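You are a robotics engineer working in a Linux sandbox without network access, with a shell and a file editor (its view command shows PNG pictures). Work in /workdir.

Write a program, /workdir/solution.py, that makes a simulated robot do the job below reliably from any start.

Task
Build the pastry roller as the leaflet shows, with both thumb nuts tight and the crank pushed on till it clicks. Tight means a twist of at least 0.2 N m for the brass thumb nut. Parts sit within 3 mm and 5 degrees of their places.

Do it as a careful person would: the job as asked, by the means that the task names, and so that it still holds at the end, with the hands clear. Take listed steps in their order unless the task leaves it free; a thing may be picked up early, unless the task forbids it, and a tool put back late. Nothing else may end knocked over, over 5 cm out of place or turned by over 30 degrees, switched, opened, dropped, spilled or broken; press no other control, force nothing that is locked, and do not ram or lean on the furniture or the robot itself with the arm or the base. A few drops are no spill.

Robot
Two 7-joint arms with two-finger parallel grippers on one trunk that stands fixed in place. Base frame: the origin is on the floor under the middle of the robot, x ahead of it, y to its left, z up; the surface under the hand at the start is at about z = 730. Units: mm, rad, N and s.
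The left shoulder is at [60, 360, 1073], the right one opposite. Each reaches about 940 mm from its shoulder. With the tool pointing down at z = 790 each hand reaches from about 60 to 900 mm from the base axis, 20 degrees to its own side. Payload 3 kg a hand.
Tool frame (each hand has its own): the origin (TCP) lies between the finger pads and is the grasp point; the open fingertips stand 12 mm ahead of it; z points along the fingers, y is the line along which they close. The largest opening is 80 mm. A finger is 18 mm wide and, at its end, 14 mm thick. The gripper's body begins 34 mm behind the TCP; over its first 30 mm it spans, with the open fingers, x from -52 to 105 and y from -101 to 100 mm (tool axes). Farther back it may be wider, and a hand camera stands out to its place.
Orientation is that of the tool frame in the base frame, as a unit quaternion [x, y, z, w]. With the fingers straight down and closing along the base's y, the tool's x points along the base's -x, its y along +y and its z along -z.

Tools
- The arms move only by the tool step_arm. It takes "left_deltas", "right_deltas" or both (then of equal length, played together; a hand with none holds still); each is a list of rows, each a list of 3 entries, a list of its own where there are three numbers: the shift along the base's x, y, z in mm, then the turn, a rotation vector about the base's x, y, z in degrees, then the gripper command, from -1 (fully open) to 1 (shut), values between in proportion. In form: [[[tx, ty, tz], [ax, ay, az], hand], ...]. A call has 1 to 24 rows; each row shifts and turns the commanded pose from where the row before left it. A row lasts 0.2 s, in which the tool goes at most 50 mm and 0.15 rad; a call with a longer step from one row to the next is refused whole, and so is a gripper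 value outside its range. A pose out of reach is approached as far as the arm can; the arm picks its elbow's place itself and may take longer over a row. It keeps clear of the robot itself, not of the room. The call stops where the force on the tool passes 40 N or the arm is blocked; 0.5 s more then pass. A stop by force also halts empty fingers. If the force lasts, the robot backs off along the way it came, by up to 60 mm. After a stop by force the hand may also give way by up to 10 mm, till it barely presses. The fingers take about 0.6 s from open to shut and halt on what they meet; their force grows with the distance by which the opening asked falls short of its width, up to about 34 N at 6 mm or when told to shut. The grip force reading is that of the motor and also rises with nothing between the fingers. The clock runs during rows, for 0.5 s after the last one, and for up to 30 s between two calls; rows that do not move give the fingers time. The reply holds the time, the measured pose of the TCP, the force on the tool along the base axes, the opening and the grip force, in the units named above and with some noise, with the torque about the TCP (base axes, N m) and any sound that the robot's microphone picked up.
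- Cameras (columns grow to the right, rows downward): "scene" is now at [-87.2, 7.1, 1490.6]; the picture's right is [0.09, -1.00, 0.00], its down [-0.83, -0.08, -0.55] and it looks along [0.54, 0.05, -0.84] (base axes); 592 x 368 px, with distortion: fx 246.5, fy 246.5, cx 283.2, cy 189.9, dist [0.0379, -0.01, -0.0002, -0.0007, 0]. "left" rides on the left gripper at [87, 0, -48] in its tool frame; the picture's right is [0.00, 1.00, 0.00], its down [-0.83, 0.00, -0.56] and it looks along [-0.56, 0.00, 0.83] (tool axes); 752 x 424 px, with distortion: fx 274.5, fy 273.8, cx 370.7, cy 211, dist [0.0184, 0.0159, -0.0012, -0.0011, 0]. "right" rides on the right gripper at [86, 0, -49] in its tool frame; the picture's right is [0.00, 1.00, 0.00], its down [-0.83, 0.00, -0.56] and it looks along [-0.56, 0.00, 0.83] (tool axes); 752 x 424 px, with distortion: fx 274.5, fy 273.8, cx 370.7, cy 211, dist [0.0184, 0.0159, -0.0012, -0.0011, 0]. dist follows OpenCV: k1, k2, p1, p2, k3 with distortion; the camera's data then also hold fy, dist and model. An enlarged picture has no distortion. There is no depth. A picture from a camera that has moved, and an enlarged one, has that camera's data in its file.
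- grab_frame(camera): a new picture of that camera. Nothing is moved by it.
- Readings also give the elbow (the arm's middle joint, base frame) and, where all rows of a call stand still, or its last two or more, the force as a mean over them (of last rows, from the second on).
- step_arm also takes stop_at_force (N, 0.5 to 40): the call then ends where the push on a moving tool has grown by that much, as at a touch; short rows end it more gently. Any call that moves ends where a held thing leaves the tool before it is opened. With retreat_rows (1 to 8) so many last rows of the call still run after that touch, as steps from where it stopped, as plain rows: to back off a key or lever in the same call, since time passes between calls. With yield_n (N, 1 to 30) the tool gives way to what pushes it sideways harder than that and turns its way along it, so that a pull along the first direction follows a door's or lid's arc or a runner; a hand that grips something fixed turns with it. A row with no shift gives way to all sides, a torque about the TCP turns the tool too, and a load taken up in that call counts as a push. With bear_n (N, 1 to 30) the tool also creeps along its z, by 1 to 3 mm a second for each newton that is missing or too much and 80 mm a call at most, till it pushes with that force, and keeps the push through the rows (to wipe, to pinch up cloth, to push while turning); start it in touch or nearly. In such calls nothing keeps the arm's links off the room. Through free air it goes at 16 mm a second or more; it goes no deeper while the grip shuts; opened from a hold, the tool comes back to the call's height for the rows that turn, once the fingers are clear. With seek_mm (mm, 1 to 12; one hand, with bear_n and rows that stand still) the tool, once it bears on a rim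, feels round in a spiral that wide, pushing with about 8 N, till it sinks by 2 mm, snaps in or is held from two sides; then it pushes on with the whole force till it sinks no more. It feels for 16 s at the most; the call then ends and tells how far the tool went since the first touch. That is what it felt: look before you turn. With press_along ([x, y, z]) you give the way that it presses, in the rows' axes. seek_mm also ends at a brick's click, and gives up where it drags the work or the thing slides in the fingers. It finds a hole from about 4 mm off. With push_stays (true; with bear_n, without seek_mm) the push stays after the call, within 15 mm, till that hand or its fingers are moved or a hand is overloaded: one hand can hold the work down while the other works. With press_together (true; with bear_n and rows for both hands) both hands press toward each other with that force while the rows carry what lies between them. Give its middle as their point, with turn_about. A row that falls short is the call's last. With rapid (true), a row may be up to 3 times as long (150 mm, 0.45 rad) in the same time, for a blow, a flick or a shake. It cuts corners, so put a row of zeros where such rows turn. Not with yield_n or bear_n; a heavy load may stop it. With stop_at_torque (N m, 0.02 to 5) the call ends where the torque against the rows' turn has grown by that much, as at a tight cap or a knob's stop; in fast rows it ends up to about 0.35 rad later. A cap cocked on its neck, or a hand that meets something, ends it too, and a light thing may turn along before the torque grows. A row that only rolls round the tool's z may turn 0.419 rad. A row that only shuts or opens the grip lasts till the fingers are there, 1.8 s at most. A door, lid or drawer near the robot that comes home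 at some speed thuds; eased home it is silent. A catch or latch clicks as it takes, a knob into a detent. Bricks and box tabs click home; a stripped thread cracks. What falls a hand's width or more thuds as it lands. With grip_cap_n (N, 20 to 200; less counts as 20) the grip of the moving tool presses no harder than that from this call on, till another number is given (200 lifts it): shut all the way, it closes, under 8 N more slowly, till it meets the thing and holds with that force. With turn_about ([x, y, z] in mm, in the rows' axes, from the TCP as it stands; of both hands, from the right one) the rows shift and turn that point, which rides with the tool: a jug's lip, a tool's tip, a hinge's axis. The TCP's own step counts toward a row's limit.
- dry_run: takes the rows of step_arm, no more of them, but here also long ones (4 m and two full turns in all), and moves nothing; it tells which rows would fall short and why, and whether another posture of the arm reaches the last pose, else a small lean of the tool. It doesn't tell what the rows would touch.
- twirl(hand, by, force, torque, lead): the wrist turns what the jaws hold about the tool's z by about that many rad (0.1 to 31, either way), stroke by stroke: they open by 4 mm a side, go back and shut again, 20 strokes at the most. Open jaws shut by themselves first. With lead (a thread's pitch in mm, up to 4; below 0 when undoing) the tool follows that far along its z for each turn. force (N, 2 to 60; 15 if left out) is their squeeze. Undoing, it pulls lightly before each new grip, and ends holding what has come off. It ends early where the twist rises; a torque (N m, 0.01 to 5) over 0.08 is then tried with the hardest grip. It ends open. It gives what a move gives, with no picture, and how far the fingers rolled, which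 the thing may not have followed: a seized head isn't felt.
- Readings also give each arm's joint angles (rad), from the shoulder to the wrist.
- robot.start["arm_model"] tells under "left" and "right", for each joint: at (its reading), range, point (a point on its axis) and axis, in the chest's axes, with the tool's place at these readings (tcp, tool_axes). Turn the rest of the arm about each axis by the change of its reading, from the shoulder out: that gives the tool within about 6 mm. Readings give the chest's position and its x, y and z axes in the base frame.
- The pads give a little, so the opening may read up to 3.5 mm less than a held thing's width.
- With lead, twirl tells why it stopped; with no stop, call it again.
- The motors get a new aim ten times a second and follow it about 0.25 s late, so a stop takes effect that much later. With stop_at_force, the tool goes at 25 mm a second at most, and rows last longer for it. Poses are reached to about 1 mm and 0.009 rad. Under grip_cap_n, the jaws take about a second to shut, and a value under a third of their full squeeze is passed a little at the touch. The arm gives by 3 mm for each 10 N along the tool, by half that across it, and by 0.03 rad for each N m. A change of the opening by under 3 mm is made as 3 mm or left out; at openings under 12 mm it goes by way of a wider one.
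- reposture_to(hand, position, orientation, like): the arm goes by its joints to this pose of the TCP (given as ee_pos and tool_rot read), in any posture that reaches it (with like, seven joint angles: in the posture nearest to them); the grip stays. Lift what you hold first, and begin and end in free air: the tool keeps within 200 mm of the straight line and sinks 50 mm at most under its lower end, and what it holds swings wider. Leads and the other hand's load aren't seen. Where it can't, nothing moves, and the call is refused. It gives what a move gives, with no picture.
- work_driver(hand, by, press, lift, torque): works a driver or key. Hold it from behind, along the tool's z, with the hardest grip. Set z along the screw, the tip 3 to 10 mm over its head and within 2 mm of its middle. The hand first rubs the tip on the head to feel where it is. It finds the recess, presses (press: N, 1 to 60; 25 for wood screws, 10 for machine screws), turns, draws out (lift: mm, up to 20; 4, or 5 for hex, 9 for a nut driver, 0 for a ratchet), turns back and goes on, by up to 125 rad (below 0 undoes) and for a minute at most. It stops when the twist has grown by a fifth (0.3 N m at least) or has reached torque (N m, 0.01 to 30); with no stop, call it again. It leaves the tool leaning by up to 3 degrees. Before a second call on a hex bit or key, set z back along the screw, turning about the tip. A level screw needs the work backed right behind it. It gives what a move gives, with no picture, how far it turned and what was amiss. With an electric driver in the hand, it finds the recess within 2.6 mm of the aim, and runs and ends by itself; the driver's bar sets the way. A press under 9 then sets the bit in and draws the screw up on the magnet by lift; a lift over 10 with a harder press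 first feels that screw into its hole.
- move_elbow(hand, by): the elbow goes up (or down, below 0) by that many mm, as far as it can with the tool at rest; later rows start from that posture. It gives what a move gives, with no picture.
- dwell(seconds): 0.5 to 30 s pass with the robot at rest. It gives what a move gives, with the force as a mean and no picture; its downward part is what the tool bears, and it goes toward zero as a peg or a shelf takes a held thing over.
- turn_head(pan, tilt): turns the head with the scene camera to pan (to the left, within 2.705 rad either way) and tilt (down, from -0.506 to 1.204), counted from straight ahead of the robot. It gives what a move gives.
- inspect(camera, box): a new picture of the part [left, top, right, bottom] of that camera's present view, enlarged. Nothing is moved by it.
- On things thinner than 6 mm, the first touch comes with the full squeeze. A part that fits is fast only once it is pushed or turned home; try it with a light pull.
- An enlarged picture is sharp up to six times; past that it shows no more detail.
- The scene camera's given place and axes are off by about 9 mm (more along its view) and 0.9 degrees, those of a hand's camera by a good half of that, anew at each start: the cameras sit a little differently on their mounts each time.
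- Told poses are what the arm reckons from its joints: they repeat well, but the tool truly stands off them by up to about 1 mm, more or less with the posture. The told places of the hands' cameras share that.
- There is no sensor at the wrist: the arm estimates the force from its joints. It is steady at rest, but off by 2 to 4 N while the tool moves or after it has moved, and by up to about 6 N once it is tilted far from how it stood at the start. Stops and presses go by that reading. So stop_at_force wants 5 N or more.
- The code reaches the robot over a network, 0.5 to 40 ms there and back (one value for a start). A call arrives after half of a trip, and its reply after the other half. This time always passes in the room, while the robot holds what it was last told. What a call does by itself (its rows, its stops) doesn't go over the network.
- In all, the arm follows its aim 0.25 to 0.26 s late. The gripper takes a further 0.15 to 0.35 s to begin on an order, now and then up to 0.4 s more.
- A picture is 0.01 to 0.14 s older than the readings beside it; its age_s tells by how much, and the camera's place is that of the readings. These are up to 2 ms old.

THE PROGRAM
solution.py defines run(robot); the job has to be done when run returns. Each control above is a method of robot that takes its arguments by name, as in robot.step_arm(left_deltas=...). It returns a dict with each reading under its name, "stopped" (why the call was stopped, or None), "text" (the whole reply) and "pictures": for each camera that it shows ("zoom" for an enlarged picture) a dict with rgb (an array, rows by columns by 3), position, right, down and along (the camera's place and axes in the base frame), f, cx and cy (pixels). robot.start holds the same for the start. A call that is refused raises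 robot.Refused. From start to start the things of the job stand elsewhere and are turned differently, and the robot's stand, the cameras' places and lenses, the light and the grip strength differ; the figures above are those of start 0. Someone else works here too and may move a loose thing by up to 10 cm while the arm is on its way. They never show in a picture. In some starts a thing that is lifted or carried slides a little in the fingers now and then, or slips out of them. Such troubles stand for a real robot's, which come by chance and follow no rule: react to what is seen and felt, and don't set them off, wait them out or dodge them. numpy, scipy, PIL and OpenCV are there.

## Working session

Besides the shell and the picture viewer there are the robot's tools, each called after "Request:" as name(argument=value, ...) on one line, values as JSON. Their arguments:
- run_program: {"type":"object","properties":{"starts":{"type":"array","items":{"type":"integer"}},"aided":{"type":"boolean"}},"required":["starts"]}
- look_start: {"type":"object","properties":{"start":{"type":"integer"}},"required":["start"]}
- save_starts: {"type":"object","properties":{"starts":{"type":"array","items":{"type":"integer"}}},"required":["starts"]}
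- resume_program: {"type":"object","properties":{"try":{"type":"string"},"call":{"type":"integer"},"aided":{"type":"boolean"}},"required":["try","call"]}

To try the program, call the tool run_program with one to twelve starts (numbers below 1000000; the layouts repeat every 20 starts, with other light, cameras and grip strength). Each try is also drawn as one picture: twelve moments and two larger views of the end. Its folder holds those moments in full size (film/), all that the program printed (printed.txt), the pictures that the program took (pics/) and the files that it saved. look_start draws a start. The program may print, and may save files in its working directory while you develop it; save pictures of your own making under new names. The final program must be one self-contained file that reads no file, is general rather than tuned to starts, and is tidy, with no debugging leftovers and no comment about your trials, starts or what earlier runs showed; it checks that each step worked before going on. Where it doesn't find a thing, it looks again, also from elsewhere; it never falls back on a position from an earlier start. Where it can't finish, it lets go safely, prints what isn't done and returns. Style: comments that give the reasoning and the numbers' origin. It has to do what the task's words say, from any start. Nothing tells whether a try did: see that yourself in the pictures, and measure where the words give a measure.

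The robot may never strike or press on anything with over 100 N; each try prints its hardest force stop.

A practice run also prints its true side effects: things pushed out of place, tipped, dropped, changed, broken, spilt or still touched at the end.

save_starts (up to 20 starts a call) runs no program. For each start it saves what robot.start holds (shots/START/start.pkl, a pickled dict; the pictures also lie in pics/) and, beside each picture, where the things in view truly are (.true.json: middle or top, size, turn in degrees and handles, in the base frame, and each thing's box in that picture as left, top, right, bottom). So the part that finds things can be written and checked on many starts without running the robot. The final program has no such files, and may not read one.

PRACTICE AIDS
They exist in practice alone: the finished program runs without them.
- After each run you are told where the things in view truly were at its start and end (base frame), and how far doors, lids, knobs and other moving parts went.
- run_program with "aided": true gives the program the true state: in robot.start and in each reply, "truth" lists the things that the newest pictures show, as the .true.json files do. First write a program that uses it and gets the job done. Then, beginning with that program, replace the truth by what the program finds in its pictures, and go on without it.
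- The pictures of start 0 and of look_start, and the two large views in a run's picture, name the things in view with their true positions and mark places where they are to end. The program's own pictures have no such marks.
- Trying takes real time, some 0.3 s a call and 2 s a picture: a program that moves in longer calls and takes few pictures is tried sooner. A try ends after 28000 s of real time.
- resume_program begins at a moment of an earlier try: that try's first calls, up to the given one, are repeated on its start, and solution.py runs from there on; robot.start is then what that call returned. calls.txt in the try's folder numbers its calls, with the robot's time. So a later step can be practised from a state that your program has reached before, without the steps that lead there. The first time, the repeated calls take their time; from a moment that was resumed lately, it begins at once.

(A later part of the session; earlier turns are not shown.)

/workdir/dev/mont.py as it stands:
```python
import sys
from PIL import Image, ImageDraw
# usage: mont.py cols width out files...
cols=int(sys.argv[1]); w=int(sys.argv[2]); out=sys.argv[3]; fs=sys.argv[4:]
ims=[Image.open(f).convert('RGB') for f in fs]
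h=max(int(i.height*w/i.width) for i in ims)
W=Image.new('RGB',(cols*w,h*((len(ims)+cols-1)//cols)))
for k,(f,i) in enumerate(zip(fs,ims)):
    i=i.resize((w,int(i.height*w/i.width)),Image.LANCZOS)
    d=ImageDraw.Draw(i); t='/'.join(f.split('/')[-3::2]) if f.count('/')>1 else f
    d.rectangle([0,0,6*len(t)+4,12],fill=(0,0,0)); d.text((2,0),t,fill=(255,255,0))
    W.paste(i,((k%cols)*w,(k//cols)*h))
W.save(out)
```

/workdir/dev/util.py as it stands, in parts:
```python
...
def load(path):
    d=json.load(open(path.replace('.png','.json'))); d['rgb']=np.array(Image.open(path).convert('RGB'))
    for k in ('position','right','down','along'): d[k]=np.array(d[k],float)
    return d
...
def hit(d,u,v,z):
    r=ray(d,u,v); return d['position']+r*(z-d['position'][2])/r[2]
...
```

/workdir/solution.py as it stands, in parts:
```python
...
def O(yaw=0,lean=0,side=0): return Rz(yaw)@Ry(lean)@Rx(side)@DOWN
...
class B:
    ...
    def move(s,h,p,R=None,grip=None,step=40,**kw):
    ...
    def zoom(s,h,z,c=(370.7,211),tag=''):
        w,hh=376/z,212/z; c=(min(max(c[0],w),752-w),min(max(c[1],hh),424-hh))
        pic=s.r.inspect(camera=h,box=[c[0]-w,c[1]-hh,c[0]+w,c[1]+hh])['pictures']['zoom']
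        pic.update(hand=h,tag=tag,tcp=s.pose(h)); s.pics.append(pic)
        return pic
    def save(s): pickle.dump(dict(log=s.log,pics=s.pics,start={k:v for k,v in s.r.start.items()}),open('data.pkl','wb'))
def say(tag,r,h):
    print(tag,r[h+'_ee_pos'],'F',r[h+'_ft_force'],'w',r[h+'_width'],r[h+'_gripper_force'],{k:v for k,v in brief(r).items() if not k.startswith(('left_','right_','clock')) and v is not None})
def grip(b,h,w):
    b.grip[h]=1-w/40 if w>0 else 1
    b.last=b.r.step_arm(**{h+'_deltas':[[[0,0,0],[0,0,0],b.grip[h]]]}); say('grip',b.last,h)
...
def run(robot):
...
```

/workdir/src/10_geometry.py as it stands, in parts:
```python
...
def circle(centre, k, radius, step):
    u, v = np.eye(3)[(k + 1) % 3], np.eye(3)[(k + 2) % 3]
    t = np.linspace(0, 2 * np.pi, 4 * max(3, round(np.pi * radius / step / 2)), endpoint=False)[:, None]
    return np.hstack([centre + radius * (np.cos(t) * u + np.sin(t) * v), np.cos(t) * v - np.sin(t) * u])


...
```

```bash
cd /workdir; python - <<'E'
import sys; sys.path.insert(0,'dev')
from util import *
d=load('runs/010_start0/pics/250_zoom.png'); s=752/910
print(d['rgb'].shape)
for n,(u,v) in dict(hub_back=(765,708-509),handle_end=(640,560-509)).items(): print(n,hit(d,u*s,v*s,749))
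E
sed -n 215,240p runs/010_start0/calls.txt; cat runs/009_start0/printed.txt | cut -c1-200; sed -n '/^def run/,$p' runs/009_start0/solution.py
```

```text
(421, 752, 3)
hub_back [ 296.19699809 -294.28925354  749.        ]
handle_end [ 352.52699367 -335.3944401   749.        ]
215 432.8 s inspect
216 433.5 s step_arm
217 434.3 s step_arm
218 435.0 s step_arm
219 435.8 s step_arm
220 435.8 s inspect
221 436.6 s step_arm
222 437.3 s step_arm
223 438.1 s step_arm
224 438.1 s inspect
225 438.8 s step_arm
226 439.6 s step_arm
227 440.3 s step_arm
228 441.1 s step_arm
229 441.8 s step_arm
230 442.5 s step_arm
231 442.6 s inspect
repost [399.6, 399.7, 1050.3] F [-1.6, -0.5, 0.9] w 30.1 0.1 {}
379.8 [0.093, -0.644, -0.202, 2.721, -0.138, 1.058, -0.005]
grip [346.6, -304.4, 752.0] F [-1.5, 0.6, 2.4] w 20.8 34.2 {'stopped': 'stopped in row 1 (right hand): the force on the tool passed its limit at 40 N (the readings are from after the stop); the comman
move right [478.  -93.4 825. ] err [-0.4 -0.5 -0.5] [0.02 0.26 0.22] [1.6, 0.8, 2.1] 20.8 []
0 [477.6, -93.9, 824.5] F [1.6, 0.8, 2.1] w 20.8 33.7 {'stops so far': '1, the hardest at 40 N'}
move right [478.  -91.4 825. ] err [0.4 0.  1. ] [ 0.02 -0.28 -0.38] [0.5, 0.6, 1.5] 20.8 []
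2 [478.4, -91.4, 826.0] F [0.5, 0.6, 1.5] w 20.8 33.6 {'stops so far': '1, the hardest at 40 N'}
move right [478.  -89.4 825. ] err [ 0.1  0.1 -0.2] [0.02 0.26 0.22] [-1.1, 1.3, -1.0] 20.8 []
4 [478.1, -89.3, 824.8] F [-1.1, 1.3, -1.0] w 20.8 33.8 {'stops so far': '1, the hardest at 40 N'}
move right [478.  -87.4 825. ] err [ 0.2 -0.7  0. ] [ 0.1  -0.14  0.26] [-1.0, -0.6, 1.4] 20.8 []
6 [478.2, -88.1, 825.0] F [-1.0, -0.6, 1.4] w 20.8 33.6 {'stops so far': '1, the hardest at 40 N'}
move right [478.  -85.4 825. ] err [-0.3  1.   0.1] [ 0.18 -0.25 -0.06] [-1.1, -1.1, 0.7] 20.8 []
8 [477.7, -84.4, 825.1] F [-1.1, -1.1, 0.7] w 20.8 34.2 {'stops so far': '1, the hardest at 40 N'}
move right [478.  -83.4 825. ] err [-0.3 -0.2  0.1] [-0.39  0.31 -0.19] [-1.2, -0.7, 0.7] 20.8 []
10 [477.7, -83.6, 825.1] F [-1.2, -0.7, 0.7] w 20.8 33.9 {'stops so far': '1, the hardest at 40 N'}
move right [478.  -81.4 825. ] err [0.3 0.1 0.1] [ 0.18 -0.09 -0.07] [-2.0, 1.2, 1.3] 20.8 []
12 [478.3, -81.3, 825.1] F [-2.0, 1.2, 1.3] w 20.8 34.0 {'stops so far': '1, the hardest at 40 N'}
move right [478.  -79.4 825. ] err [ 0.  -0.4  0. ] [-0.23  0.    0.  ] [-1.5, 0.4, 1.3] 20.8 []
14 [478.0, -79.8, 825.0] F [-1.5, 0.4, 1.3] w 20.8 34.0 {'stops so far': '1, the hardest at 40 N'}
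move right [478.  -77.4 825. ] err [-0.2  0.  -0.1] [ 0.26 -0.01 -0.08] [-1.2, -0.3, 0.6] 20.8 []
16 [477.8, -77.4, 824.9] F [-1.2, -0.3, 0.6] w 20.8 34.6 {'stops so far': '1, the hardest at 40 N'}
move right [478.  -75.4 825. ] err [-0.1 -1.  -0.2] [-0.31  0.24 -0.02] [-0.1, -3.2, 1.1] 20.8 []
18 [477.9, -76.4, 824.8] F [-0.1, -3.2, 1.1] w 20.8 34.5 {'stops so far': '1, the hardest at 40 N'}
move right [478.  -73.4 825. ] err [ 0.7 -2.5 -0.2] [-0.14  0.1   0.24] [-1.5, -6.2, 2.4] 20.8 []
20 [478.7, -75.9, 824.8] F [-1.5, -6.2, 2.4] w 20.8 33.8 {'stops so far': '1, the hardest at 40 N'}
move right [478.  -71.4 825. ] err [ 1.  -3.1 -0.3] [-0.06  0.02  0.24] [2.1, -15.1, 3.4] 20.8 []
22 [479.0, -74.5, 824.7] F [2.1, -15.1, 3.4] w 20.8 34.4 {'stops so far': '1, the hardest at 40 N'}
grip [479.0, -75.8, 824.2] F [-0.6, 1.1, 2.5] w 49.9 0.0 {'stops so far': '1, the hardest at 40 N'}
dw [479.0, -75.8, 824.2] F [-0.6, 1.2, 2.5] w 49.9 0.1 {'stops so far': '1, the hardest at 40 N'}
def run(robot):
    b=B(robot); h='right'; b.grip[h]=0.0
    b.move(h,[445,-13,950],O(0),grip=-1)
    b.last=robot.reposture_to(hand='left',position=[400,400,1050],orientation=[0,1,0,0],like=[0.08,-0.64,-0.2,2.72,-0.13,1.05,0]); say('repost',b.last,'left'); print(b.last['clock'],b.last['left_joint angles'])
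    b.move(h,[400,-304,950],O(45)); b.move(h,[348,-304,900],O(90,10),grip=0)
    b.move(h,[348,-304,790]); b.move(h,[348,-304,751],step=10); grip(b,h,0)
    b.move(h,[400,-304,850]); b.zoom(h,1,tag='held')
    x=424.5+53.5; y=-47-0.9-45.5
    b.move(h,[x,y-30,850],O(90,10));  b.move(h,[x,y-10,825],O(90,10)); b.zoom(h,1,tag='hover')
    b.v=True
    for k in range(0,26,2):
        b.move(h,[x,y+k,825],O(90,10)); say(k,b.last,h)
        if k in(4,12,20): b.zoom(h,1.5,(450,250),tag='in')
        if abs(b.last[h+'_ft_force'][1])>10: break
    b.zoom(h,1.5,(450,250),tag='in')
    grip(b,h,50); b.zoom(h,1,tag='rel'); b.last=robot.dwell(seconds=3); say('dw',b.last,h); b.zoom(h,1,tag='rel')
    b.save()
```

```bash
cd /workdir; python - <<'E'
s=open('solution.py').read().split('def run(robot):')[0]
s+='''def run(robot):
    b=B(robot); h='right'; b.grip[h]=0.0; b.grip['left']=1
    R=O(90,-15)
    p=np.array([294.4,-264.8,754.5])
    b.move(h,p+[0,0,80],R); b.zoom(h,1,tag='pre'); b.move(h,p,R,step=10); say('at',b.last,h); b.zoom(h,1,tag='held'); grip(b,h,0); b.move(h,p+[0,0,50],R); say('up',b.last,h); b.zoom(h,1.5,(370,280),tag='held')
    if b.last[h+'_width']<10: return
    x=424.5; y=-46-0.9-6; z=828.5
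    b.move(h,[x,y-40,850],R);  b.move(h,[x,y-8,z],R); b.zoom(h,1.5,(370,280),tag='hover')
    L=O(-90,-20)
    b.move('left',[425,250,950],L); b.move('left',[425,170,830],L); b.move('left',[425,140,830],L,step=2,stop_at_force=6); say('back',b.last,'left'); b.zoom('left',1,tag='b')
    for k in [0,4,8,12]+list(range(15,36,1)):
        b.move(h,[x,y+k,z],R); say(k,b.last,h); print('   left',b.last['left_ee_pos'],b.last['left_ft_force'])
        if k in(12,): b.zoom(h,1.5,(370,250),tag='in')
        if abs(b.last[h+'_ft_force'][1])>36 or 'click' in b.last['text'] or b.last['stopped']: break
    print(b.last['text'][-400:])
    b.zoom(h,1.5,(370,250),tag='in')
    if 'click' in b.last['text']:
      b.move('left',[425,200,860],L)
      grip(b,h,50); b.zoom(h,1,tag='rel'); b.move(h,[x,y-60,900],R); b.last=robot.dwell(seconds=3); say('dw',b.last,h); b.zoom(h,1,tag='rel')
    b.save()
'''
open('solution.py','w').write(s)
E
```

```text
(no output)
```

Request:
resume_program(try="010_start0", call=196)

```text
start 0: the program ran to its end; ended at 441 s after 30 calls; force stops 1, the hardest at 46 N; side effects: roller mid1 is still touched; roller drive is still touched; roller crank is still touched; picture: runs/011_start0/film.png
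truly, at the start (base frame, mm): bronze seat block middle [572.0, -419.0, 744.0], turned 104.0 degrees; bronze seat block middle [464.0, -395.0, 744.0], turned 107.0 degrees; white spacer block middle [290.0, 104.0, 759.0], turned 147.0 degrees; white spacer block middle [322.0, 1.0, 759.0], turned -59.0 degrees; black cover block middle [262.0, -101.0, 751.0], turned 158.0 degrees; black cover block middle [534.0, -108.0, 751.0], turned -175.0 degrees; wooden roller middle [511.0, 312.0, 758.0], turned 180.0 degrees; steel drive roller middle [421.0, 301.0, 758.0], turned 180.0 degrees; red top plate middle [303.0, 296.0, 750.0], turned 45.0 degrees; brass thumb nut middle [336.0, -110.0, 748.0], turned 73.0 degrees; brass thumb nut middle [529.0, 6.0, 748.0], turned -50.0 degrees; roller crank middle [321.0, -291.0, 749.0], turned 0.0 degrees; roller base middle [425.0, 57.0, 806.0], turned -90.0 degrees; roller leaflet middle [696.0, -39.0, 863.0], turned -90.0 degrees; green prep board middle [395.0, 37.0, 737.0], turned -90.0 degrees
truly, at the end (base frame, mm): bronze seat block middle [425.0, -12.0, 768.0], turned 90.0 degrees; bronze seat block middle [425.0, 127.0, 768.0], turned 89.0 degrees; white spacer block middle [425.0, 128.0, 803.0], turned 90.0 degrees; white spacer block middle [425.0, -12.0, 803.0], turned -90.0 degrees; black cover block middle [425.0, 128.0, 836.0], turned 90.0 degrees; black cover block middle [425.0, -12.0, 836.0], turned -90.0 degrees; wooden roller middle [426.0, 57.0, 782.0], turned 180.0 degrees; steel drive roller middle [425.0, 48.0, 823.0], turned 180.0 degrees; red top plate middle [303.0, 296.0, 750.0], turned 45.0 degrees; brass thumb nut middle [445.0, -13.0, 865.0], turned 24.0 degrees; brass thumb nut middle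 [529.0, 6.0, 748.0], turned -50.0 degrees; roller crank middle [451.0, -61.0, 823.0], turned 0.0 degrees; roller base middle [425.0, 57.0, 806.0], turned -90.0 degrees; green prep board middle [395.0, 37.0, 737.0], turned -90.0 degrees; roller leaflet middle [696.0, -39.0, 863.0], turned -90.0 degrees
   left [425.3, 151.0, 830.9] [-1.8, -0.1, -0.1]
8 [424.4, -45.4, 828.9] F [0.8, 1.7, 0.3] w 21.1 33.9 {}
   left [425.3, 151.0, 830.9] [-1.9, -0.1, -0.1]
12 [423.9, -40.2, 828.5] F [-1.1, 1.3, 2.2] w 21.1 33.7 {}
   left [425.3, 151.1, 830.9] [-1.9, 0.2, -0.1]
15 [425.2, -39.3, 828.5] F [-1.0, 0.1, 1.8] w 21.1 34.3 {}
   left [425.3, 151.4, 830.9] [-2.6, 1.6, 0.2]
16 [425.0, -38.3, 828.4] F [-0.4, -4.9, 1.0] w 21.1 33.5 {}
   left [425.4, 152.3, 830.7] [-1.5, 2.8, -1.2]
17 [424.7, -37.3, 828.5] F [-0.2, -6.9, 1.5] w 21.1 34.4 {}
   left [425.5, 153.3, 830.7] [-0.6, 6.1, 0.3]
18 [424.8, -36.3, 828.5] F [-0.9, -13.2, 2.4] w 21.1 34.1 {}
   left [425.6, 154.1, 830.8] [-0.2, 8.3, -0.2]
19 [424.8, -35.8, 828.4] F [-1.9, -18.3, 2.4] w 21.4 34.1 {}
   left [425.6, 154.1, 830.8] [-1.0, 8.5, -0.5]
20 [424.9, -34.4, 827.9] F [-1.8, -21.6, 3.0] w 21.4 33.8 {}
   left [425.5, 154.2, 830.8] [-0.8, 8.4, 0.1]
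21 [425.0, -33.2, 828.4] F [-1.1, -24.9, 0.7] w 21.1 34.4 {'heard': 'snap'}
   left [425.5, 154.2, 830.8] [-1.8, 8.2, 0.0]
22 [425.0, -33.1, 828.4] F [-1.7, -29.0, 0.6] w 21.1 34.5 {}
   left [425.5, 154.3, 830.8] [-1.7, 8.5, 0.0]
move right [424.5 -29.9 828.5] err [ 0.5 -3.  -0.1] [-0.21 -0.28 -0.36] [0.2, -34.8, 1.8] 21.1 []
23 [425.0, -32.9, 828.4] F [0.2, -34.8, 1.8] w 21.1 33.7 {}
   left [425.6, 154.3, 830.8] [-1.4, 8.9, -0.2]
STOP stopped in row 1 (right hand): the force on the tool passed its limit at 46 N (the readings are from after the stop); the commanded pose is now the measured one
move right [424.5 -28.9 828.5] err [ 0.2 -4.  -0.1] [-0.13  0.12 -0.31] [-1.6, -2.7, 1.8] 21.1 []
24 [424.7, -32.9, 828.4] F [-1.6, -2.7, 1.8] w 21.1 34.0 {'stopped': 'stopped in row 1 (right hand): the force on the tool passed its limit at 46 N (the readings are from after the stop); the commanded pose is now the measured one', 'stops so far': '1, the hardest at 46 N', 'stopped in row 1 (right hand)': 'the force on the tool passed its limit at 46 N (the readings are from after the stop); the commanded pose is now the measured one'}
   left [425.3, 154.4, 831.1] [-1.8, 0.6, -1.2]
joints allow a turn about the tool's z of: [3.84, -1.92]
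chest position: [-0.0, -0.0, 1073.1]
chest axes: [[1.0, 0.0001, 0.0], [-0.0001, 1.0, 0.0001], [0.0, -0.0001, 1.0]]
head pan, tilt: [0.093, 0.991]
stops so far: 1, the hardest at 46 N
stopped in row 1 (right hand): the force on the tool passed its limit at 46 N (the readings are from after the stop); the commanded pose is now the measured one
```

```bash
cd /workdir; tail -3 runs/011_start0/calls.txt; head -20 runs/011_start0/printed.txt | cut -c1-220; python - <<'E'
s=open('solution.py').read().split('def run(robot):')[0]
s+='''def run(robot):
    b=B(robot); h='right'; b.grip[h]=1; b.grip['left']=1
    R=O(90,-15);L=O(-90,-20)
    x=424.5; y=-46-0.9-6; z=828.5
    b.move('left',[425,200,860],L)
    b.move(h,[x,-36,z],R); say('pull',b.last,h); b.move(h,[x,-33.5,z],R)
    grip(b,h,40); b.zoom(h,1,tag='rel'); b.last=robot.dwell(seconds=3); b.zoom(h,1,tag='rel'); b.move(h,[x,-50,880],R); b.move(h,[x,-120,900],R); b.last=robot.dwell(seconds=3); say('dw',b.last,h); b.zoom(h,1,tag='rel')
    b.save()
'''
open('solution.py','w').write(s)
E
```

```text
224 440.2 s step_arm
225 441.4 s step_arm
226 441.4 s inspect
move right [ 294.4 -264.8  834.5] err [18.3 -0.2 10.2] [-2.79  1.01 -7.64] [-0.1, 0.7, 1.1] 40.0 [('right hand out of reach, approached as far as the arm can', 'row 6 (row 6: joint 4 at its end (1 is at the shoulder); sh
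at [294.8, -265.0, 754.3] F [-1.0, 1.6, 0.8] w 40.0 0.1 {}
grip [294.8, -265.0, 754.4] F [-1.2, 2.0, 1.4] w 21.4 34.0 {}
up [294.3, -264.0, 805.4] F [-1.2, 0.3, 0.4] w 21.4 34.4 {}
STOP stopped in row 12 (left hand): the force on the tool changed by as much as was asked; the commanded pose now lies on the row's line, as far along as the tool got
move left [425 140 830] err [ 0.2 11.   0.9] [-0.2  -0.1   0.35] [-1.8, 0.5, -0.2] 0.0 []
back [425.2, 151.0, 830.9] F [-1.8, 0.5, -0.2] w 0.0 26.5 {'stopped': "stopped in row 12 (left hand): the force on the tool changed by as much as was asked; the commanded pose now lies on the row's line, as far along as 
0 [424.5, -53.0, 827.9] F [-0.2, 1.5, -0.1] w 21.1 33.5 {}
   left [425.3, 151.0, 830.9] [-2.0, -0.1, -0.1]
4 [424.6, -48.5, 828.9] F [1.5, -0.1, 0.8] w 21.1 34.0 {}
   left [425.3, 151.0, 830.9] [-1.8, -0.1, -0.1]
8 [424.4, -45.4, 828.9] F [0.8, 1.7, 0.3] w 21.1 33.9 {}
   left [425.3, 151.0, 830.9] [-1.9, -0.1, -0.1]
12 [423.9, -40.2, 828.5] F [-1.1, 1.3, 2.2] w 21.1 33.7 {}
   left [425.3, 151.1, 830.9] [-1.9, 0.2, -0.1]
15 [425.2, -39.3, 828.5] F [-1.0, 0.1, 1.8] w 21.1 34.3 {}
   left [425.3, 151.4, 830.9] [-2.6, 1.6, 0.2]
16 [425.0, -38.3, 828.4] F [-0.4, -4.9, 1.0] w 21.1 33.5 {}
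   left [425.4, 152.3, 830.7] [-1.5, 2.8, -1.2]
17 [424.7, -37.3, 828.5] F [-0.2, -6.9, 1.5] w 21.1 34.4 {}
```

```bash
cd /workdir; python dev/mont.py 2 750 /tmp/m.png $(ls runs/011_start0/pics/*_zoom.png | tail -8)
```

```text
(no output)
```

View /tmp/m.png

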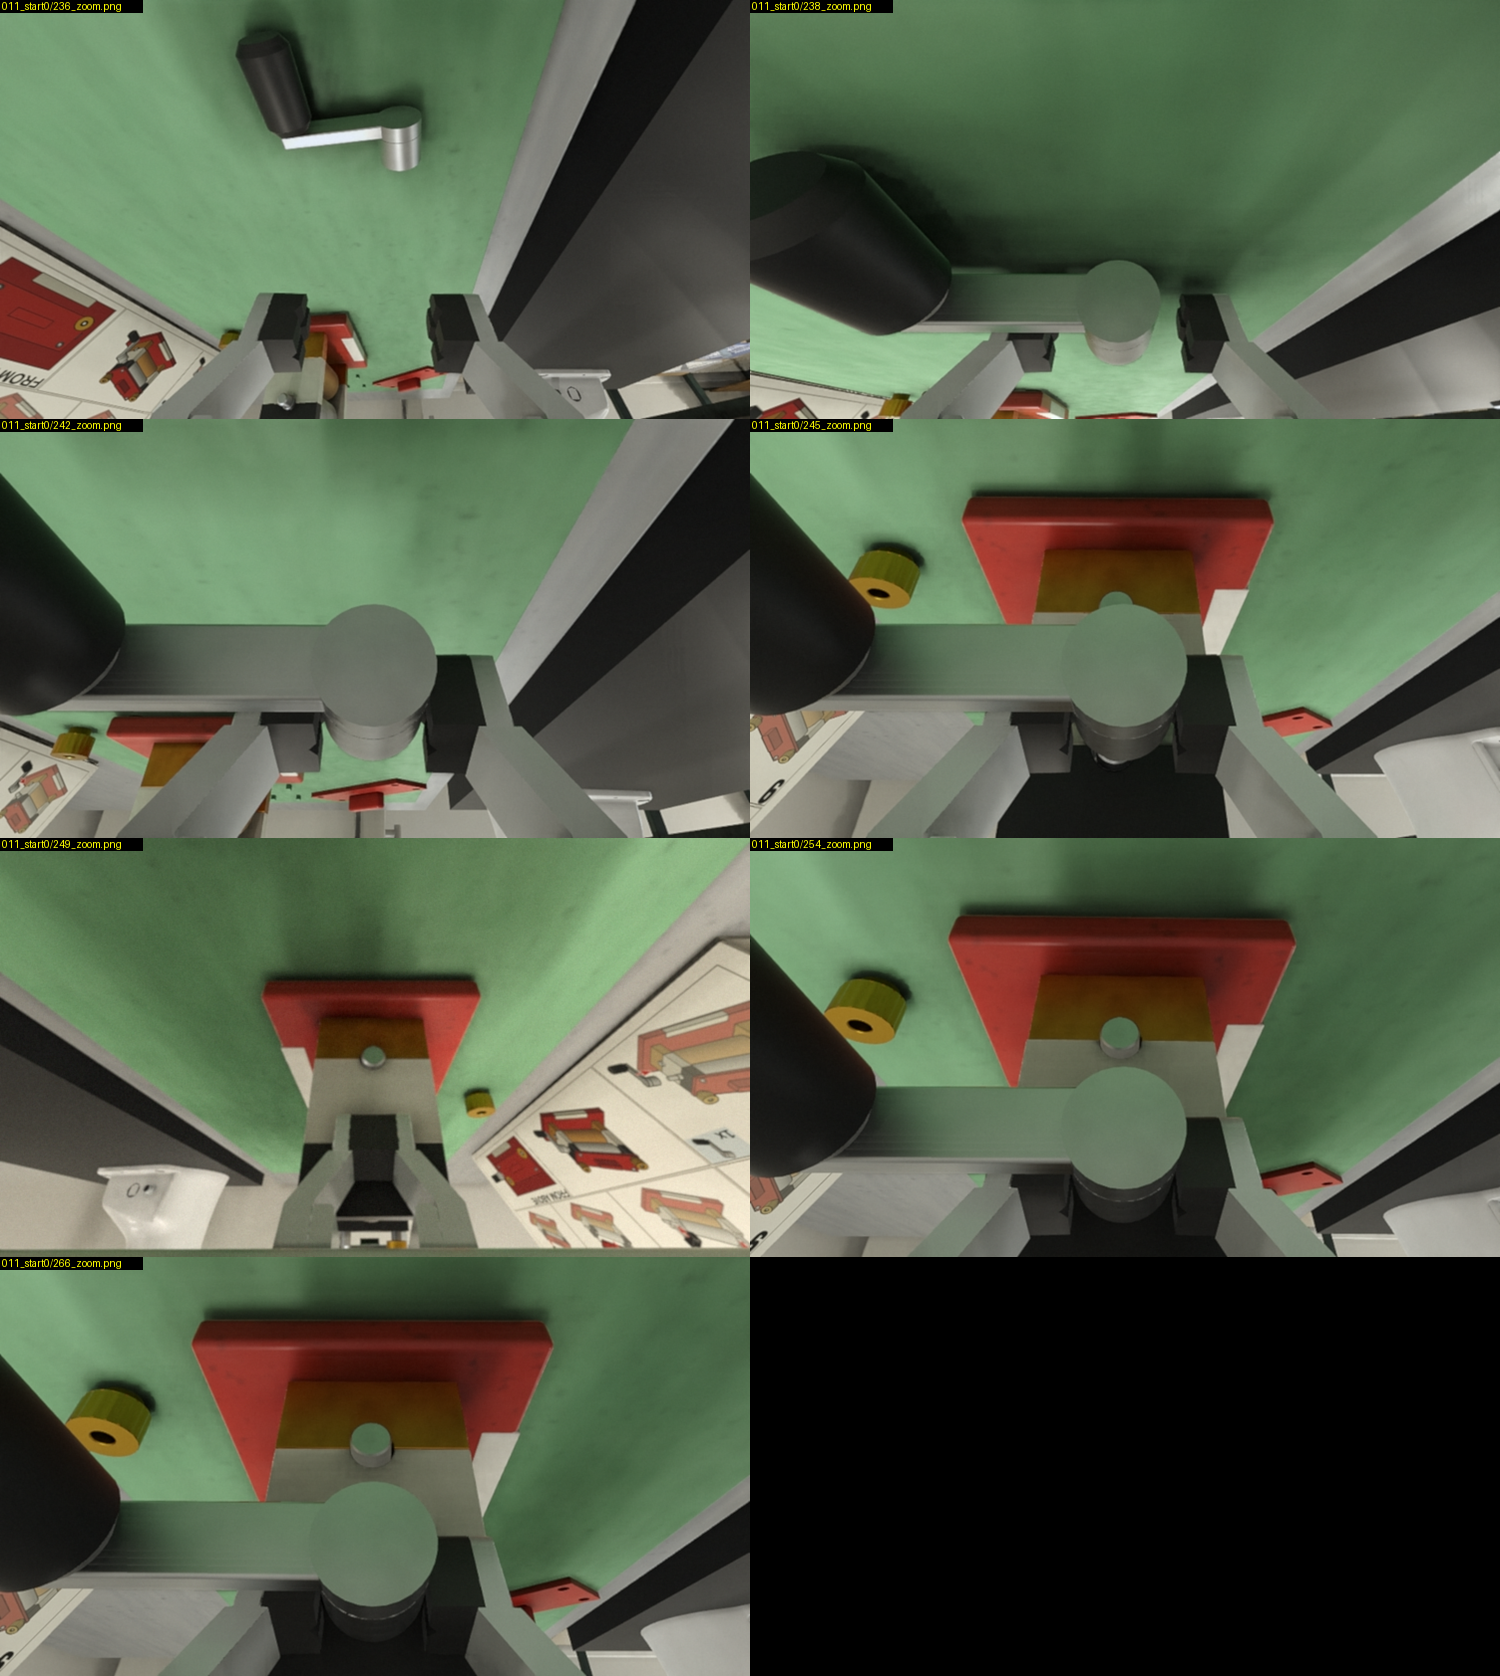

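Request:
resume_program(try="011_start0", call=226)

```text
start 0: the program ran to its end; ended at 454 s after 11 calls; force stops 2, the hardest at 43 N; side effects: none; picture: runs/012_start0/film.png
truly, at the start (base frame, mm): bronze seat block middle [572.0, -419.0, 744.0], turned 104.0 degrees; bronze seat block middle [464.0, -395.0, 744.0], turned 107.0 degrees; white spacer block middle [290.0, 104.0, 759.0], turned 147.0 degrees; white spacer block middle [322.0, 1.0, 759.0], turned -59.0 degrees; black cover block middle [262.0, -101.0, 751.0], turned 158.0 degrees; black cover block middle [534.0, -108.0, 751.0], turned -175.0 degrees; wooden roller middle [511.0, 312.0, 758.0], turned 180.0 degrees; steel drive roller middle [421.0, 301.0, 758.0], turned 180.0 degrees; red top plate middle [303.0, 296.0, 750.0], turned 45.0 degrees; brass thumb nut middle [336.0, -110.0, 748.0], turned 73.0 degrees; brass thumb nut middle [529.0, 6.0, 748.0], turned -50.0 degrees; roller crank middle [321.0, -291.0, 749.0], turned 0.0 degrees; roller base middle [425.0, 57.0, 806.0], turned -90.0 degrees; roller leaflet middle [696.0, -39.0, 863.0], turned -90.0 degrees; green prep board middle [395.0, 37.0, 737.0], turned -90.0 degrees
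truly, at the end (base frame, mm): bronze seat block middle [425.0, 11.0, 768.0], turned 89.0 degrees; bronze seat block middle [426.0, 150.0, 768.0], turned 89.0 degrees; white spacer block middle [426.0, 151.0, 803.0], turned 90.0 degrees; white spacer block middle [425.0, 10.0, 803.0], turned -90.0 degrees; black cover block middle [426.0, 151.0, 836.0], turned 90.0 degrees; black cover block middle [425.0, 10.0, 836.0], turned -90.0 degrees; wooden roller middle [425.0, 80.0, 782.0], turned 179.0 degrees; steel drive roller middle [426.0, 71.0, 823.0], turned 180.0 degrees; red top plate middle [303.0, 296.0, 750.0], turned 45.0 degrees; brass thumb nut middle [445.0, 10.0, 865.0], turned 24.0 degrees; brass thumb nut middle [529.0, 6.0, 748.0], turned -50.0 degrees; roller crank middle [317.0, -289.0, 749.0], turned 4.0 degrees; roller base middle [425.0, 80.0, 806.0], turned -90.0 degrees; green prep board middle [395.0, 37.0, 737.0], turned -90.0 degrees; roller leaflet middle [696.0, -39.0, 863.0], turned -90.0 degrees
move right [424.5 -36.  828.5] err [ 0.3 -6.1 -0.3] [-0.46 -0.23 -0.11] [-0.3, -14.2, -1.7] 0.0 []
pull [424.8, -42.1, 828.2] F [-0.3, -14.2, -1.7] w 0.0 26.8 {'stops so far': '2, the hardest at 43 N'}
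grip [424.9, -33.5, 827.9] F [-1.0, 0.5, 1.4] w 40.0 0.1 {'stops so far': '2, the hardest at 43 N'}
move right [424.5 -50.  880. ] err [-0.5  6.6  1.4] [0.69 0.33 0.62] [-1.6, 1.9, -1.1] 40.0 []
dw [425.1, -118.9, 900.3] F [-0.7, 0.2, 2.6] w 40.0 0.0 {'stops so far': '2, the hardest at 43 N'}
```

```bash
cd /workdir; python - <<'E'
s=open('solution.py').read().split('def run(robot):')[0]
s+='''def run(robot):
    b=B(robot); h='right'; b.grip[h]=0.0; b.grip['left']=1
    R=O(90,-15)
    p=np.array([294.4,-264.8,754.5])
    b.move(h,p+[20,0,50],R); b.move(h,p+[0,0,30],R); b.move(h,p,R,step=10);  grip(b,h,0); b.move(h,p+[0,0,50],R); say('up',b.last,h); b.zoom(h,1.5,(370,280),tag='held')
    if b.last[h+'_width']<10: return
    x=424.5; y=-46-0.9-6; z=828.5
    b.move(h,[x,y-40,850],R); say('mid',b.last,h); b.move(h,[x,y-8,z],R); b.zoom(h,1.5,(370,280),tag='hover')
    if b.last[h+'_width']<10: return
    L=O(-90,-20)
    b.move('left',[425,250,950],L); b.move('left',[425,170,830],L); b.move('left',[425,140,830],L,step=2,stop_at_force=6)
    b.move(h,[x,y+12,z],R)
    for k in range(20):
        b.last=robot.step_arm(right_deltas=[[[0,1,0],[0,0,0],1]]); print(b.last['right_ee_pos'],b.last['right_ft_force'],b.last['left_ft_force'],b.last.get('heard'))
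        if abs(b.last[h+'_ft_force'][1])>34 or b.last.get('heard') or b.last['stopped']: break
    for k in range(6):
        b.last=robot.step_arm(right_deltas=[[[0,-2,0],[0,0,0],1]]); print('back',b.last['right_ee_pos'],b.last['right_ft_force'],b.last['left_ft_force'],b.last.get('heard'))
        if b.last[h+'_ft_force'][1]>6: break
    b.move('left',[425,200,860],L)
    grip(b,h,40); b.zoom(h,1,tag='rel'); b.last=robot.dwell(seconds=3); b.zoom(h,1,tag='rel'); b.move(h,[x,-50,880],R); b.move(h,[x,-120,900],R); b.last=robot.dwell(seconds=3); say('dw',b.last,h); b.zoom(h,1,tag='rel')
    b.save()
'''
open('solution.py','w').write(s)
E
```

```text
(no output)
```

Request:
resume_program(try="010_start0", call=196)

```text
start 0: the program ran to its end; ended at 458 s after 44 calls; force stops 0; side effects: none; picture: runs/013_start0/film.png
truly, at the start (base frame, mm): bronze seat block middle [572.0, -419.0, 744.0], turned 104.0 degrees; bronze seat block middle [464.0, -395.0, 744.0], turned 107.0 degrees; white spacer block middle [290.0, 104.0, 759.0], turned 147.0 degrees; white spacer block middle [322.0, 1.0, 759.0], turned -59.0 degrees; black cover block middle [262.0, -101.0, 751.0], turned 158.0 degrees; black cover block middle [534.0, -108.0, 751.0], turned -175.0 degrees; wooden roller middle [511.0, 312.0, 758.0], turned 180.0 degrees; steel drive roller middle [421.0, 301.0, 758.0], turned 180.0 degrees; red top plate middle [303.0, 296.0, 750.0], turned 45.0 degrees; brass thumb nut middle [336.0, -110.0, 748.0], turned 73.0 degrees; brass thumb nut middle [529.0, 6.0, 748.0], turned -50.0 degrees; roller crank middle [321.0, -291.0, 749.0], turned 0.0 degrees; roller base middle [425.0, 57.0, 806.0], turned -90.0 degrees; roller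 leaflet middle [696.0, -39.0, 863.0], turned -90.0 degrees; green prep board middle [395.0, 37.0, 737.0], turned -90.0 degrees
truly, at the end (base frame, mm): bronze seat block middle [425.0, -13.0, 768.0], turned 90.0 degrees; bronze seat block middle [425.0, 127.0, 768.0], turned 89.0 degrees; white spacer block middle [425.0, 127.0, 803.0], turned 90.0 degrees; white spacer block middle [425.0, -14.0, 803.0], turned -90.0 degrees; black cover block middle [425.0, 127.0, 836.0], turned 90.0 degrees; black cover block middle [425.0, -14.0, 836.0], turned -90.0 degrees; wooden roller middle [426.0, 57.0, 782.0], turned 180.0 degrees; steel drive roller middle [426.0, 45.0, 823.0], turned 180.0 degrees; red top plate middle [303.0, 296.0, 750.0], turned 45.0 degrees; brass thumb nut middle [445.0, -13.0, 865.0], turned 24.0 degrees; brass thumb nut middle [529.0, 6.0, 748.0], turned -50.0 degrees; roller crank middle [425.0, -64.0, 797.0], turned 176.0 degrees; roller base middle [425.0, 57.0, 806.0], turned -90.0 degrees; green prep board middle [395.0, 37.0, 737.0], turned -90.0 degrees; roller leaflet middle [696.0, -39.0, 863.0], turned -90.0 degrees
grip [294.6, -265.5, 753.9] F [-1.1, 1.1, 1.1] w 21.1 34.3 {}
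up [294.4, -264.3, 804.5] F [-1.5, -0.1, -1.1] w 21.1 34.0 {}
mid [424.6, -93.0, 849.9] F [-0.4, -0.3, 0.5] w 21.1 33.4 {}
STOP stopped in row 13 (left hand): the force on the tool changed by as much as was asked; the commanded pose now lies on the row's line, as far along as the tool got
move left [425 140 830] err [ 1.1 11.  -0.2] [ 0.12  0.16 -0.03] [-2.5, 0.3, -0.5] 0.0 []
[424.0, -40.5, 828.2] [-0.5, -2.7, 0.3] [-2.6, 0.4, -0.7] None
[424.0, -39.9, 828.4] [0.4, -3.7, -0.9] [-2.6, 1.4, -0.6] None
[424.8, -39.0, 828.6] [-1.1, -5.1, 0.4] [-1.5, 3.1, -1.2] None
[424.9, -38.7, 828.5] [-0.7, -6.3, 0.0] [-1.3, 4.9, -1.1] None
[424.9, -38.5, 828.4] [-0.7, -6.7, 0.0] [-1.4, 5.3, -1.1] None
[425.1, -37.8, 828.2] [-0.8, -7.9, 0.1] [-1.0, 6.5, -0.4] None
[424.8, -36.9, 828.4] [-0.6, -9.6, -0.8] [-1.1, 6.4, -0.7] None
[424.9, -36.8, 828.3] [-0.9, -11.9, 0.7] [-1.1, 6.8, -0.5] None
[424.9, -36.7, 828.3] [-0.8, -14.5, -0.5] [-1.1, 6.9, -0.6] None
[425.0, -36.6, 828.2] [-0.9, -17.2, 1.1] [-1.0, 7.2, -0.6] None
[425.1, -36.5, 828.1] [-0.7, -19.6, -0.3] [-1.0, 7.4, -0.6] None
[425.2, -36.5, 828.1] [-0.7, -19.5, -0.2] [-1.1, 7.4, -0.6] None
[425.5, -35.6, 827.9] [-1.0, -20.3, 0.5] [-1.0, 7.5, -0.6] None
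[425.4, -34.4, 827.7] [-1.3, -21.9, 1.1] [-1.0, 7.6, -0.6] None
[425.4, -34.4, 827.7] [-1.5, -22.4, 1.2] [-1.0, 7.8, -0.6] None
[425.4, -33.2, 827.7] [-1.2, -23.9, 1.8] [-1.1, 8.0, -0.6] snap
back [425.4, -33.2, 827.7] [-1.1, -20.1, 1.7] [-1.0, 7.7, -0.7] None
back [424.7, -33.5, 827.6] [-0.3, -10.7, -0.8] [-0.9, 7.0, -0.6] None
back [424.7, -33.5, 827.6] [-0.3, -8.6, -0.5] [-1.0, 6.9, -0.6] None
back [424.5, -34.6, 827.7] [0.8, -5.1, -0.7] [-0.6, 5.5, 0.2] None
back [424.0, -35.6, 827.7] [-0.3, -2.5, 0.0] [-1.0, 3.0, -1.0] None
back [424.1, -36.3, 827.9] [-0.1, 0.9, -0.9] [-0.8, 1.6, -1.1] None
grip [424.3, -36.3, 827.9] F [-0.1, 0.1, 2.2] w 40.0 0.3 {}
dw [424.5, -119.3, 900.6] F [-1.5, 0.6, 2.1] w 40.0 0.2 {}
```

```bash
cd /workdir; ls shots/3 shots/3/pics; python - <<'E'
import json,glob
f=sorted(glob.glob('shots/9/pics/*scene.true.json'))[0]
d=json.load(open(f)); print(type(d)); 
for t in (d if isinstance(d,list) else d.get('things',d)): print(t)
E
```

```text
shots/3:
pics
start.pkl

shots/3/pics:
000_left.json
000_left.png
000_left.true.json
000_right.json
000_right.png
000_right.true.json
000_scene.json
000_scene.png
000_scene.true.json
<class 'dict'>
{'name': 'bronze seat block', 'centre': [564.0, -208.0, 752.0], 'size': [18.0, 58.0, 28.0], 'yaw': -150.0, 'tilt': 0, 'foot_top_z': [738.0, 766.0], 'box': [314, 151, 328, 178]}
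{'name': 'bronze seat block', 'centre': [821.0, -264.0, 751.0], 'size': [18.0, 58.0, 28.0], 'yaw': -131.0, 'tilt': 16, 'foot_top_z': [730.0, 772.0], 'box': [253, 71, 263, 97]}
{'name': 'white spacer block', 'centre': [780.0, -40.0, 759.0], 'size': [18.0, 58.0, 42.0], 'yaw': 76.0, 'tilt': 0, 'foot_top_z': [738.0, 779.0], 'box': [193, 137, 214, 167]}
{'name': 'white spacer block', 'centre': [500.0, -122.0, 759.0], 'size': [18.0, 58.0, 42.0], 'yaw': -156.0, 'tilt': 0, 'foot_top_z': [738.0, 779.0], 'box': [309, 192, 326, 222]}
{'name': 'black cover block', 'centre': [677.0, -74.0, 751.0], 'size': [18.0, 58.0, 26.0], 'yaw': -58.0, 'tilt': 0, 'foot_top_z': [738.0, 764.0], 'box': [233, 164, 259, 180]}
{'name': 'black cover block', 'centre': [722.0, -368.0, 750.0], 'size': [18.0, 58.0, 26.0], 'yaw': 53.0, 'tilt': 18, 'foot_top_z': [730.0, 770.0], 'box': [308, 70, 324, 94]}
{'name': 'wooden roller', 'centre': [761.0, 312.0, 758.0], 'size': [40.0, 40.0, 166.0], 'yaw': -180.0, 'tilt': 90, 'foot_top_z': [737.0, 779.0], 'box': [54, 239, 121, 300]}
{'name': 'steel drive roller', 'centre': [671.0, 301.0, 758.0], 'size': [40.0, 40.0, 187.0], 'yaw': 180.0, 'tilt': 90, 'foot_top_z': [737.0, 779.0], 'box': [83, 285, 122, 331]}
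{'name': 'red top plate', 'centre': [548.0, 36.0, 750.0], 'size': [162.0, 58.0, 24.0], 'yaw': -83.0, 'tilt': 0, 'foot_top_z': [738.0, 762.0], 'box': [234, 209, 285, 282]}
{'name': 'brass thumb nut', 'centre': [489.0, -297.0, 748.0], 'size': [26.0, 26.0, 20.0], 'yaw': -92.0, 'tilt': 0, 'foot_top_z': [738.0, 758.0], 'box': [364, 153, 375, 166]}
{'name': 'brass thumb nut', 'centre': [837.0, -342.0, 743.0], 'size': [26.0, 26.0, 20.0], 'yaw': 93.0, 'tilt': 90, 'foot_top_z': [727.0, 758.0], 'box': [269, 57, 280, 68]}
{'name': 'roller crank', 'centre': [572.0, -291.0, 749.0], 'size': [75.0, 22.0, 66.0], 'yaw': 0.0, 'tilt': 90, 'foot_top_z': [738.0, 760.0], 'box': [327, 122, 351, 159]}
{'name': 'roller base', 'centre': [675.0, 57.0, 806.0], 'size': [190.0, 117.0, 137.0], 'yaw': -90.0, 'tilt': 0, 'foot_top_z': [738.0, 875.0], 'box': [157, 162, 253, 261]}
{'name': 'green prep board', 'centre': [645.0, 37.0, 737.0], 'size': [800.0, 340.0, 14.0], 'yaw': -90.0, 'tilt': 0, 'foot_top_z': [730.0, 744.0], 'box': [28, 64, 391, 385]}
```

```bash
cd /workdir; cat > dev/layouts.py <<'E'
import json,glob,numpy as np,cv2,pickle
def truth(s):
    out=[]
    for f in sorted(glob.glob(f'shots/{s}/pics/*.true.json')):
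        d=json.load(open(f)); d=d if isinstance(d,list) else d.get('things',d)
        for t in d:
            if not any(o['name']==t['name'] and np.linalg.norm(np.subtract(o['centre'],t['centre']))<3 for o in out): out.append(t)
    return out
if __name__=='__main__':
    ims=[]
    col={'bronze':(160,100,30),'white':(255,255,255),'black':(0,0,0),'wooden':(220,170,110),'steel':(140,140,160),'red':(220,30,30),'brass':(250,220,0),'green':(120,190,130)}
    for s in range(20):
        im=np.full((340,500,3),170,np.uint8); k=0.4
        P=lambda x,y:(int(250-y*k),int(340-(x-100)*k))
        T=truth(s); T.sort(key=lambda t:'green' not in t['name'])
        for t in T:
            n=t['name']; c=col.get(n.split()[0],(200,0,200) if 'crank' in n else (150,0,0) if 'base' in n else (230,230,200))
            a,b=t['size'][:2]; yaw=t['yaw']
            if n.endswith(' roller'): a,b,yaw=40,t['size'][2],0
            if 'crank' in n: b=66
            if 'leaflet' in n: print(s,t['centre'],t['size'],t['yaw'],t['tilt'],end=' ')
            R=np.array([[np.cos(np.radians(yaw)),-np.sin(np.radians(yaw))],[np.sin(np.radians(yaw)),np.cos(np.radians(yaw))]])
            pts=np.array([P(*(np.array(t['centre'][:2])+R@[u*a/2,v*b/2])) for u,v in((1,1),(1,-1),(-1,-1),(-1,1))])
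            cv2.fillPoly(im,[pts],c)
            if t['tilt']>3 and not n.endswith(' roller') and 'crank' not in n: cv2.putText(im,str(t['tilt']),tuple(pts[0]),0,0.4,(0,0,255),1)
        for y in(360,-360): cv2.circle(im,P(60,y),int(290*k),(90,90,90),1)
        st=pickle.load(open(f'shots/{s}/start.pkl','rb'))
        print(len(T),st['left_ee_pos'],st['right_ee_pos'],st.get('chest position'))
        cv2.putText(im,str(s),(5,20),0,0.7,(0,0,0),2); cv2.rectangle(im,(0,0),(499,339),(0,0,0))
        ims.append(im)
    cv2.imwrite('/tmp/l.png',np.vstack([np.hstack(ims[i:i+4]) for i in range(0,20,4)])[...,::-1])
E
python dev/layouts.py
```

```text
0 [696.0, -39.0, 863.0] [420.0, 193.0, 265.0] -90.0 0 15 [543.6, 141.2, 1004.6] [531.0, -224.3, 1044.6] [0.0, -0.1, 1073.2]
1 [791.0, 63.0, 863.0] [420.0, 193.0, 265.0] -91.0 0 15 [528.9, 169.4, 1039.5] [459.3, -256.0, 1048.0] [0.0, -0.0, 1073.0]
2 [805.0, 45.0, 863.0] [420.0, 193.0, 265.0] -88.0 0 15 [573.5, 208.7, 1057.2] [536.5, -237.4, 1067.0] [-0.1, 0.0, 1073.1]
3 [766.0, -3.0, 863.0] [420.0, 193.0, 265.0] -93.0 0 15 [568.2, 215.5, 1089.0] [588.5, -267.7, 999.3] [-0.2, 0.0, 1072.9]
4 [718.0, 26.0, 863.0] [420.0, 193.0, 265.0] -86.0 0 15 [554.8, 178.8, 1084.6] [517.4, -300.8, 1046.4] [-0.1, -0.1, 1072.9]
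5 [806.0, 46.0, 863.0] [420.0, 193.0, 265.0] -94.0 0 15 [503.3, 150.3, 995.0] [486.3, -250.8, 996.4] [-0.1, 0.0, 1073.0]
6 [716.0, 40.0, 863.0] [420.0, 193.0, 265.0] -94.0 0 15 [582.8, 168.4, 1044.4] [525.0, -269.3, 1085.9] [-0.0, 0.2, 1072.9]
7 [729.0, -44.0, 863.0] [420.0, 193.0, 265.0] -96.0 0 15 [482.3, 53.1, 1006.0] [540.2, -400.9, 1044.0] [0.2, 0.2, 1073.0]
8 [776.0, 20.0, 863.0] [420.0, 193.0, 265.0] -88.0 0 15 [627.6, 180.3, 988.1] [544.2, -402.4, 987.7] [0.1, 0.0, 1072.9]
14 [493.7, 215.0, 998.0] [465.1, -234.2, 1079.9] [-0.1, -0.0, 1072.9]
10 [863.0, 130.0, 863.0] [420.0, 193.0, 265.0] -90.0 0 15 [524.5, 221.0, 1043.0] [492.8, -243.8, 1090.4] [0.0, 0.1, 1073.1]
11 [908.0, -63.0, 863.0] [420.0, 193.0, 265.0] -88.0 0 15 [621.6, 191.4, 1017.7] [471.0, -236.1, 1058.8] [-0.1, 0.0, 1073.1]
12 [714.0, 22.0, 863.0] [420.0, 193.0, 265.0] -93.0 0 15 [501.3, 151.5, 1087.5] [492.0, -228.3, 1004.0] [-0.0, -0.1, 1072.9]
13 [811.0, 37.0, 863.0] [420.0, 193.0, 265.0] -95.0 0 15 [662.0, 147.1, 1000.5] [613.6, -283.3, 1033.7] [-0.0, -0.0, 1072.8]
14 [686.0, -144.0, 863.0] [420.0, 193.0, 265.0] -88.0 0 15 [406.6, 52.4, 1064.4] [516.8, -404.5, 1055.5] [-0.1, 0.0, 1073.2]
15 [818.0, -62.0, 863.0] [420.0, 193.0, 265.0] -98.0 0 15 [668.9, 195.6, 992.0] [458.9, -314.2, 983.7] [0.0, -0.0, 1073.1]
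16 [760.0, 16.0, 863.0] [420.0, 193.0, 265.0] -89.0 0 15 [409.0, 37.3, 1060.1] [498.6, -440.4, 997.2] [0.0, 0.1, 1073.1]
17 [721.0, -20.0, 863.0] [420.0, 193.0, 265.0] -80.0 0 15 [534.2, 75.2, 990.0] [423.2, -358.3, 1031.5] [0.2, -0.1, 1073.0]
18 [749.0, 86.0, 863.0] [420.0, 193.0, 265.0] -93.0 0 15 [593.7, 210.6, 993.1] [595.2, -207.3, 1010.7] [-0.1, 0.1, 1073.0]
19 [899.0, 14.0, 863.0] [420.0, 193.0, 265.0] -87.0 0 15 [526.1, 129.1, 990.9] [560.4, -265.3, 1077.7] [-0.1, -0.1, 1072.8]
```

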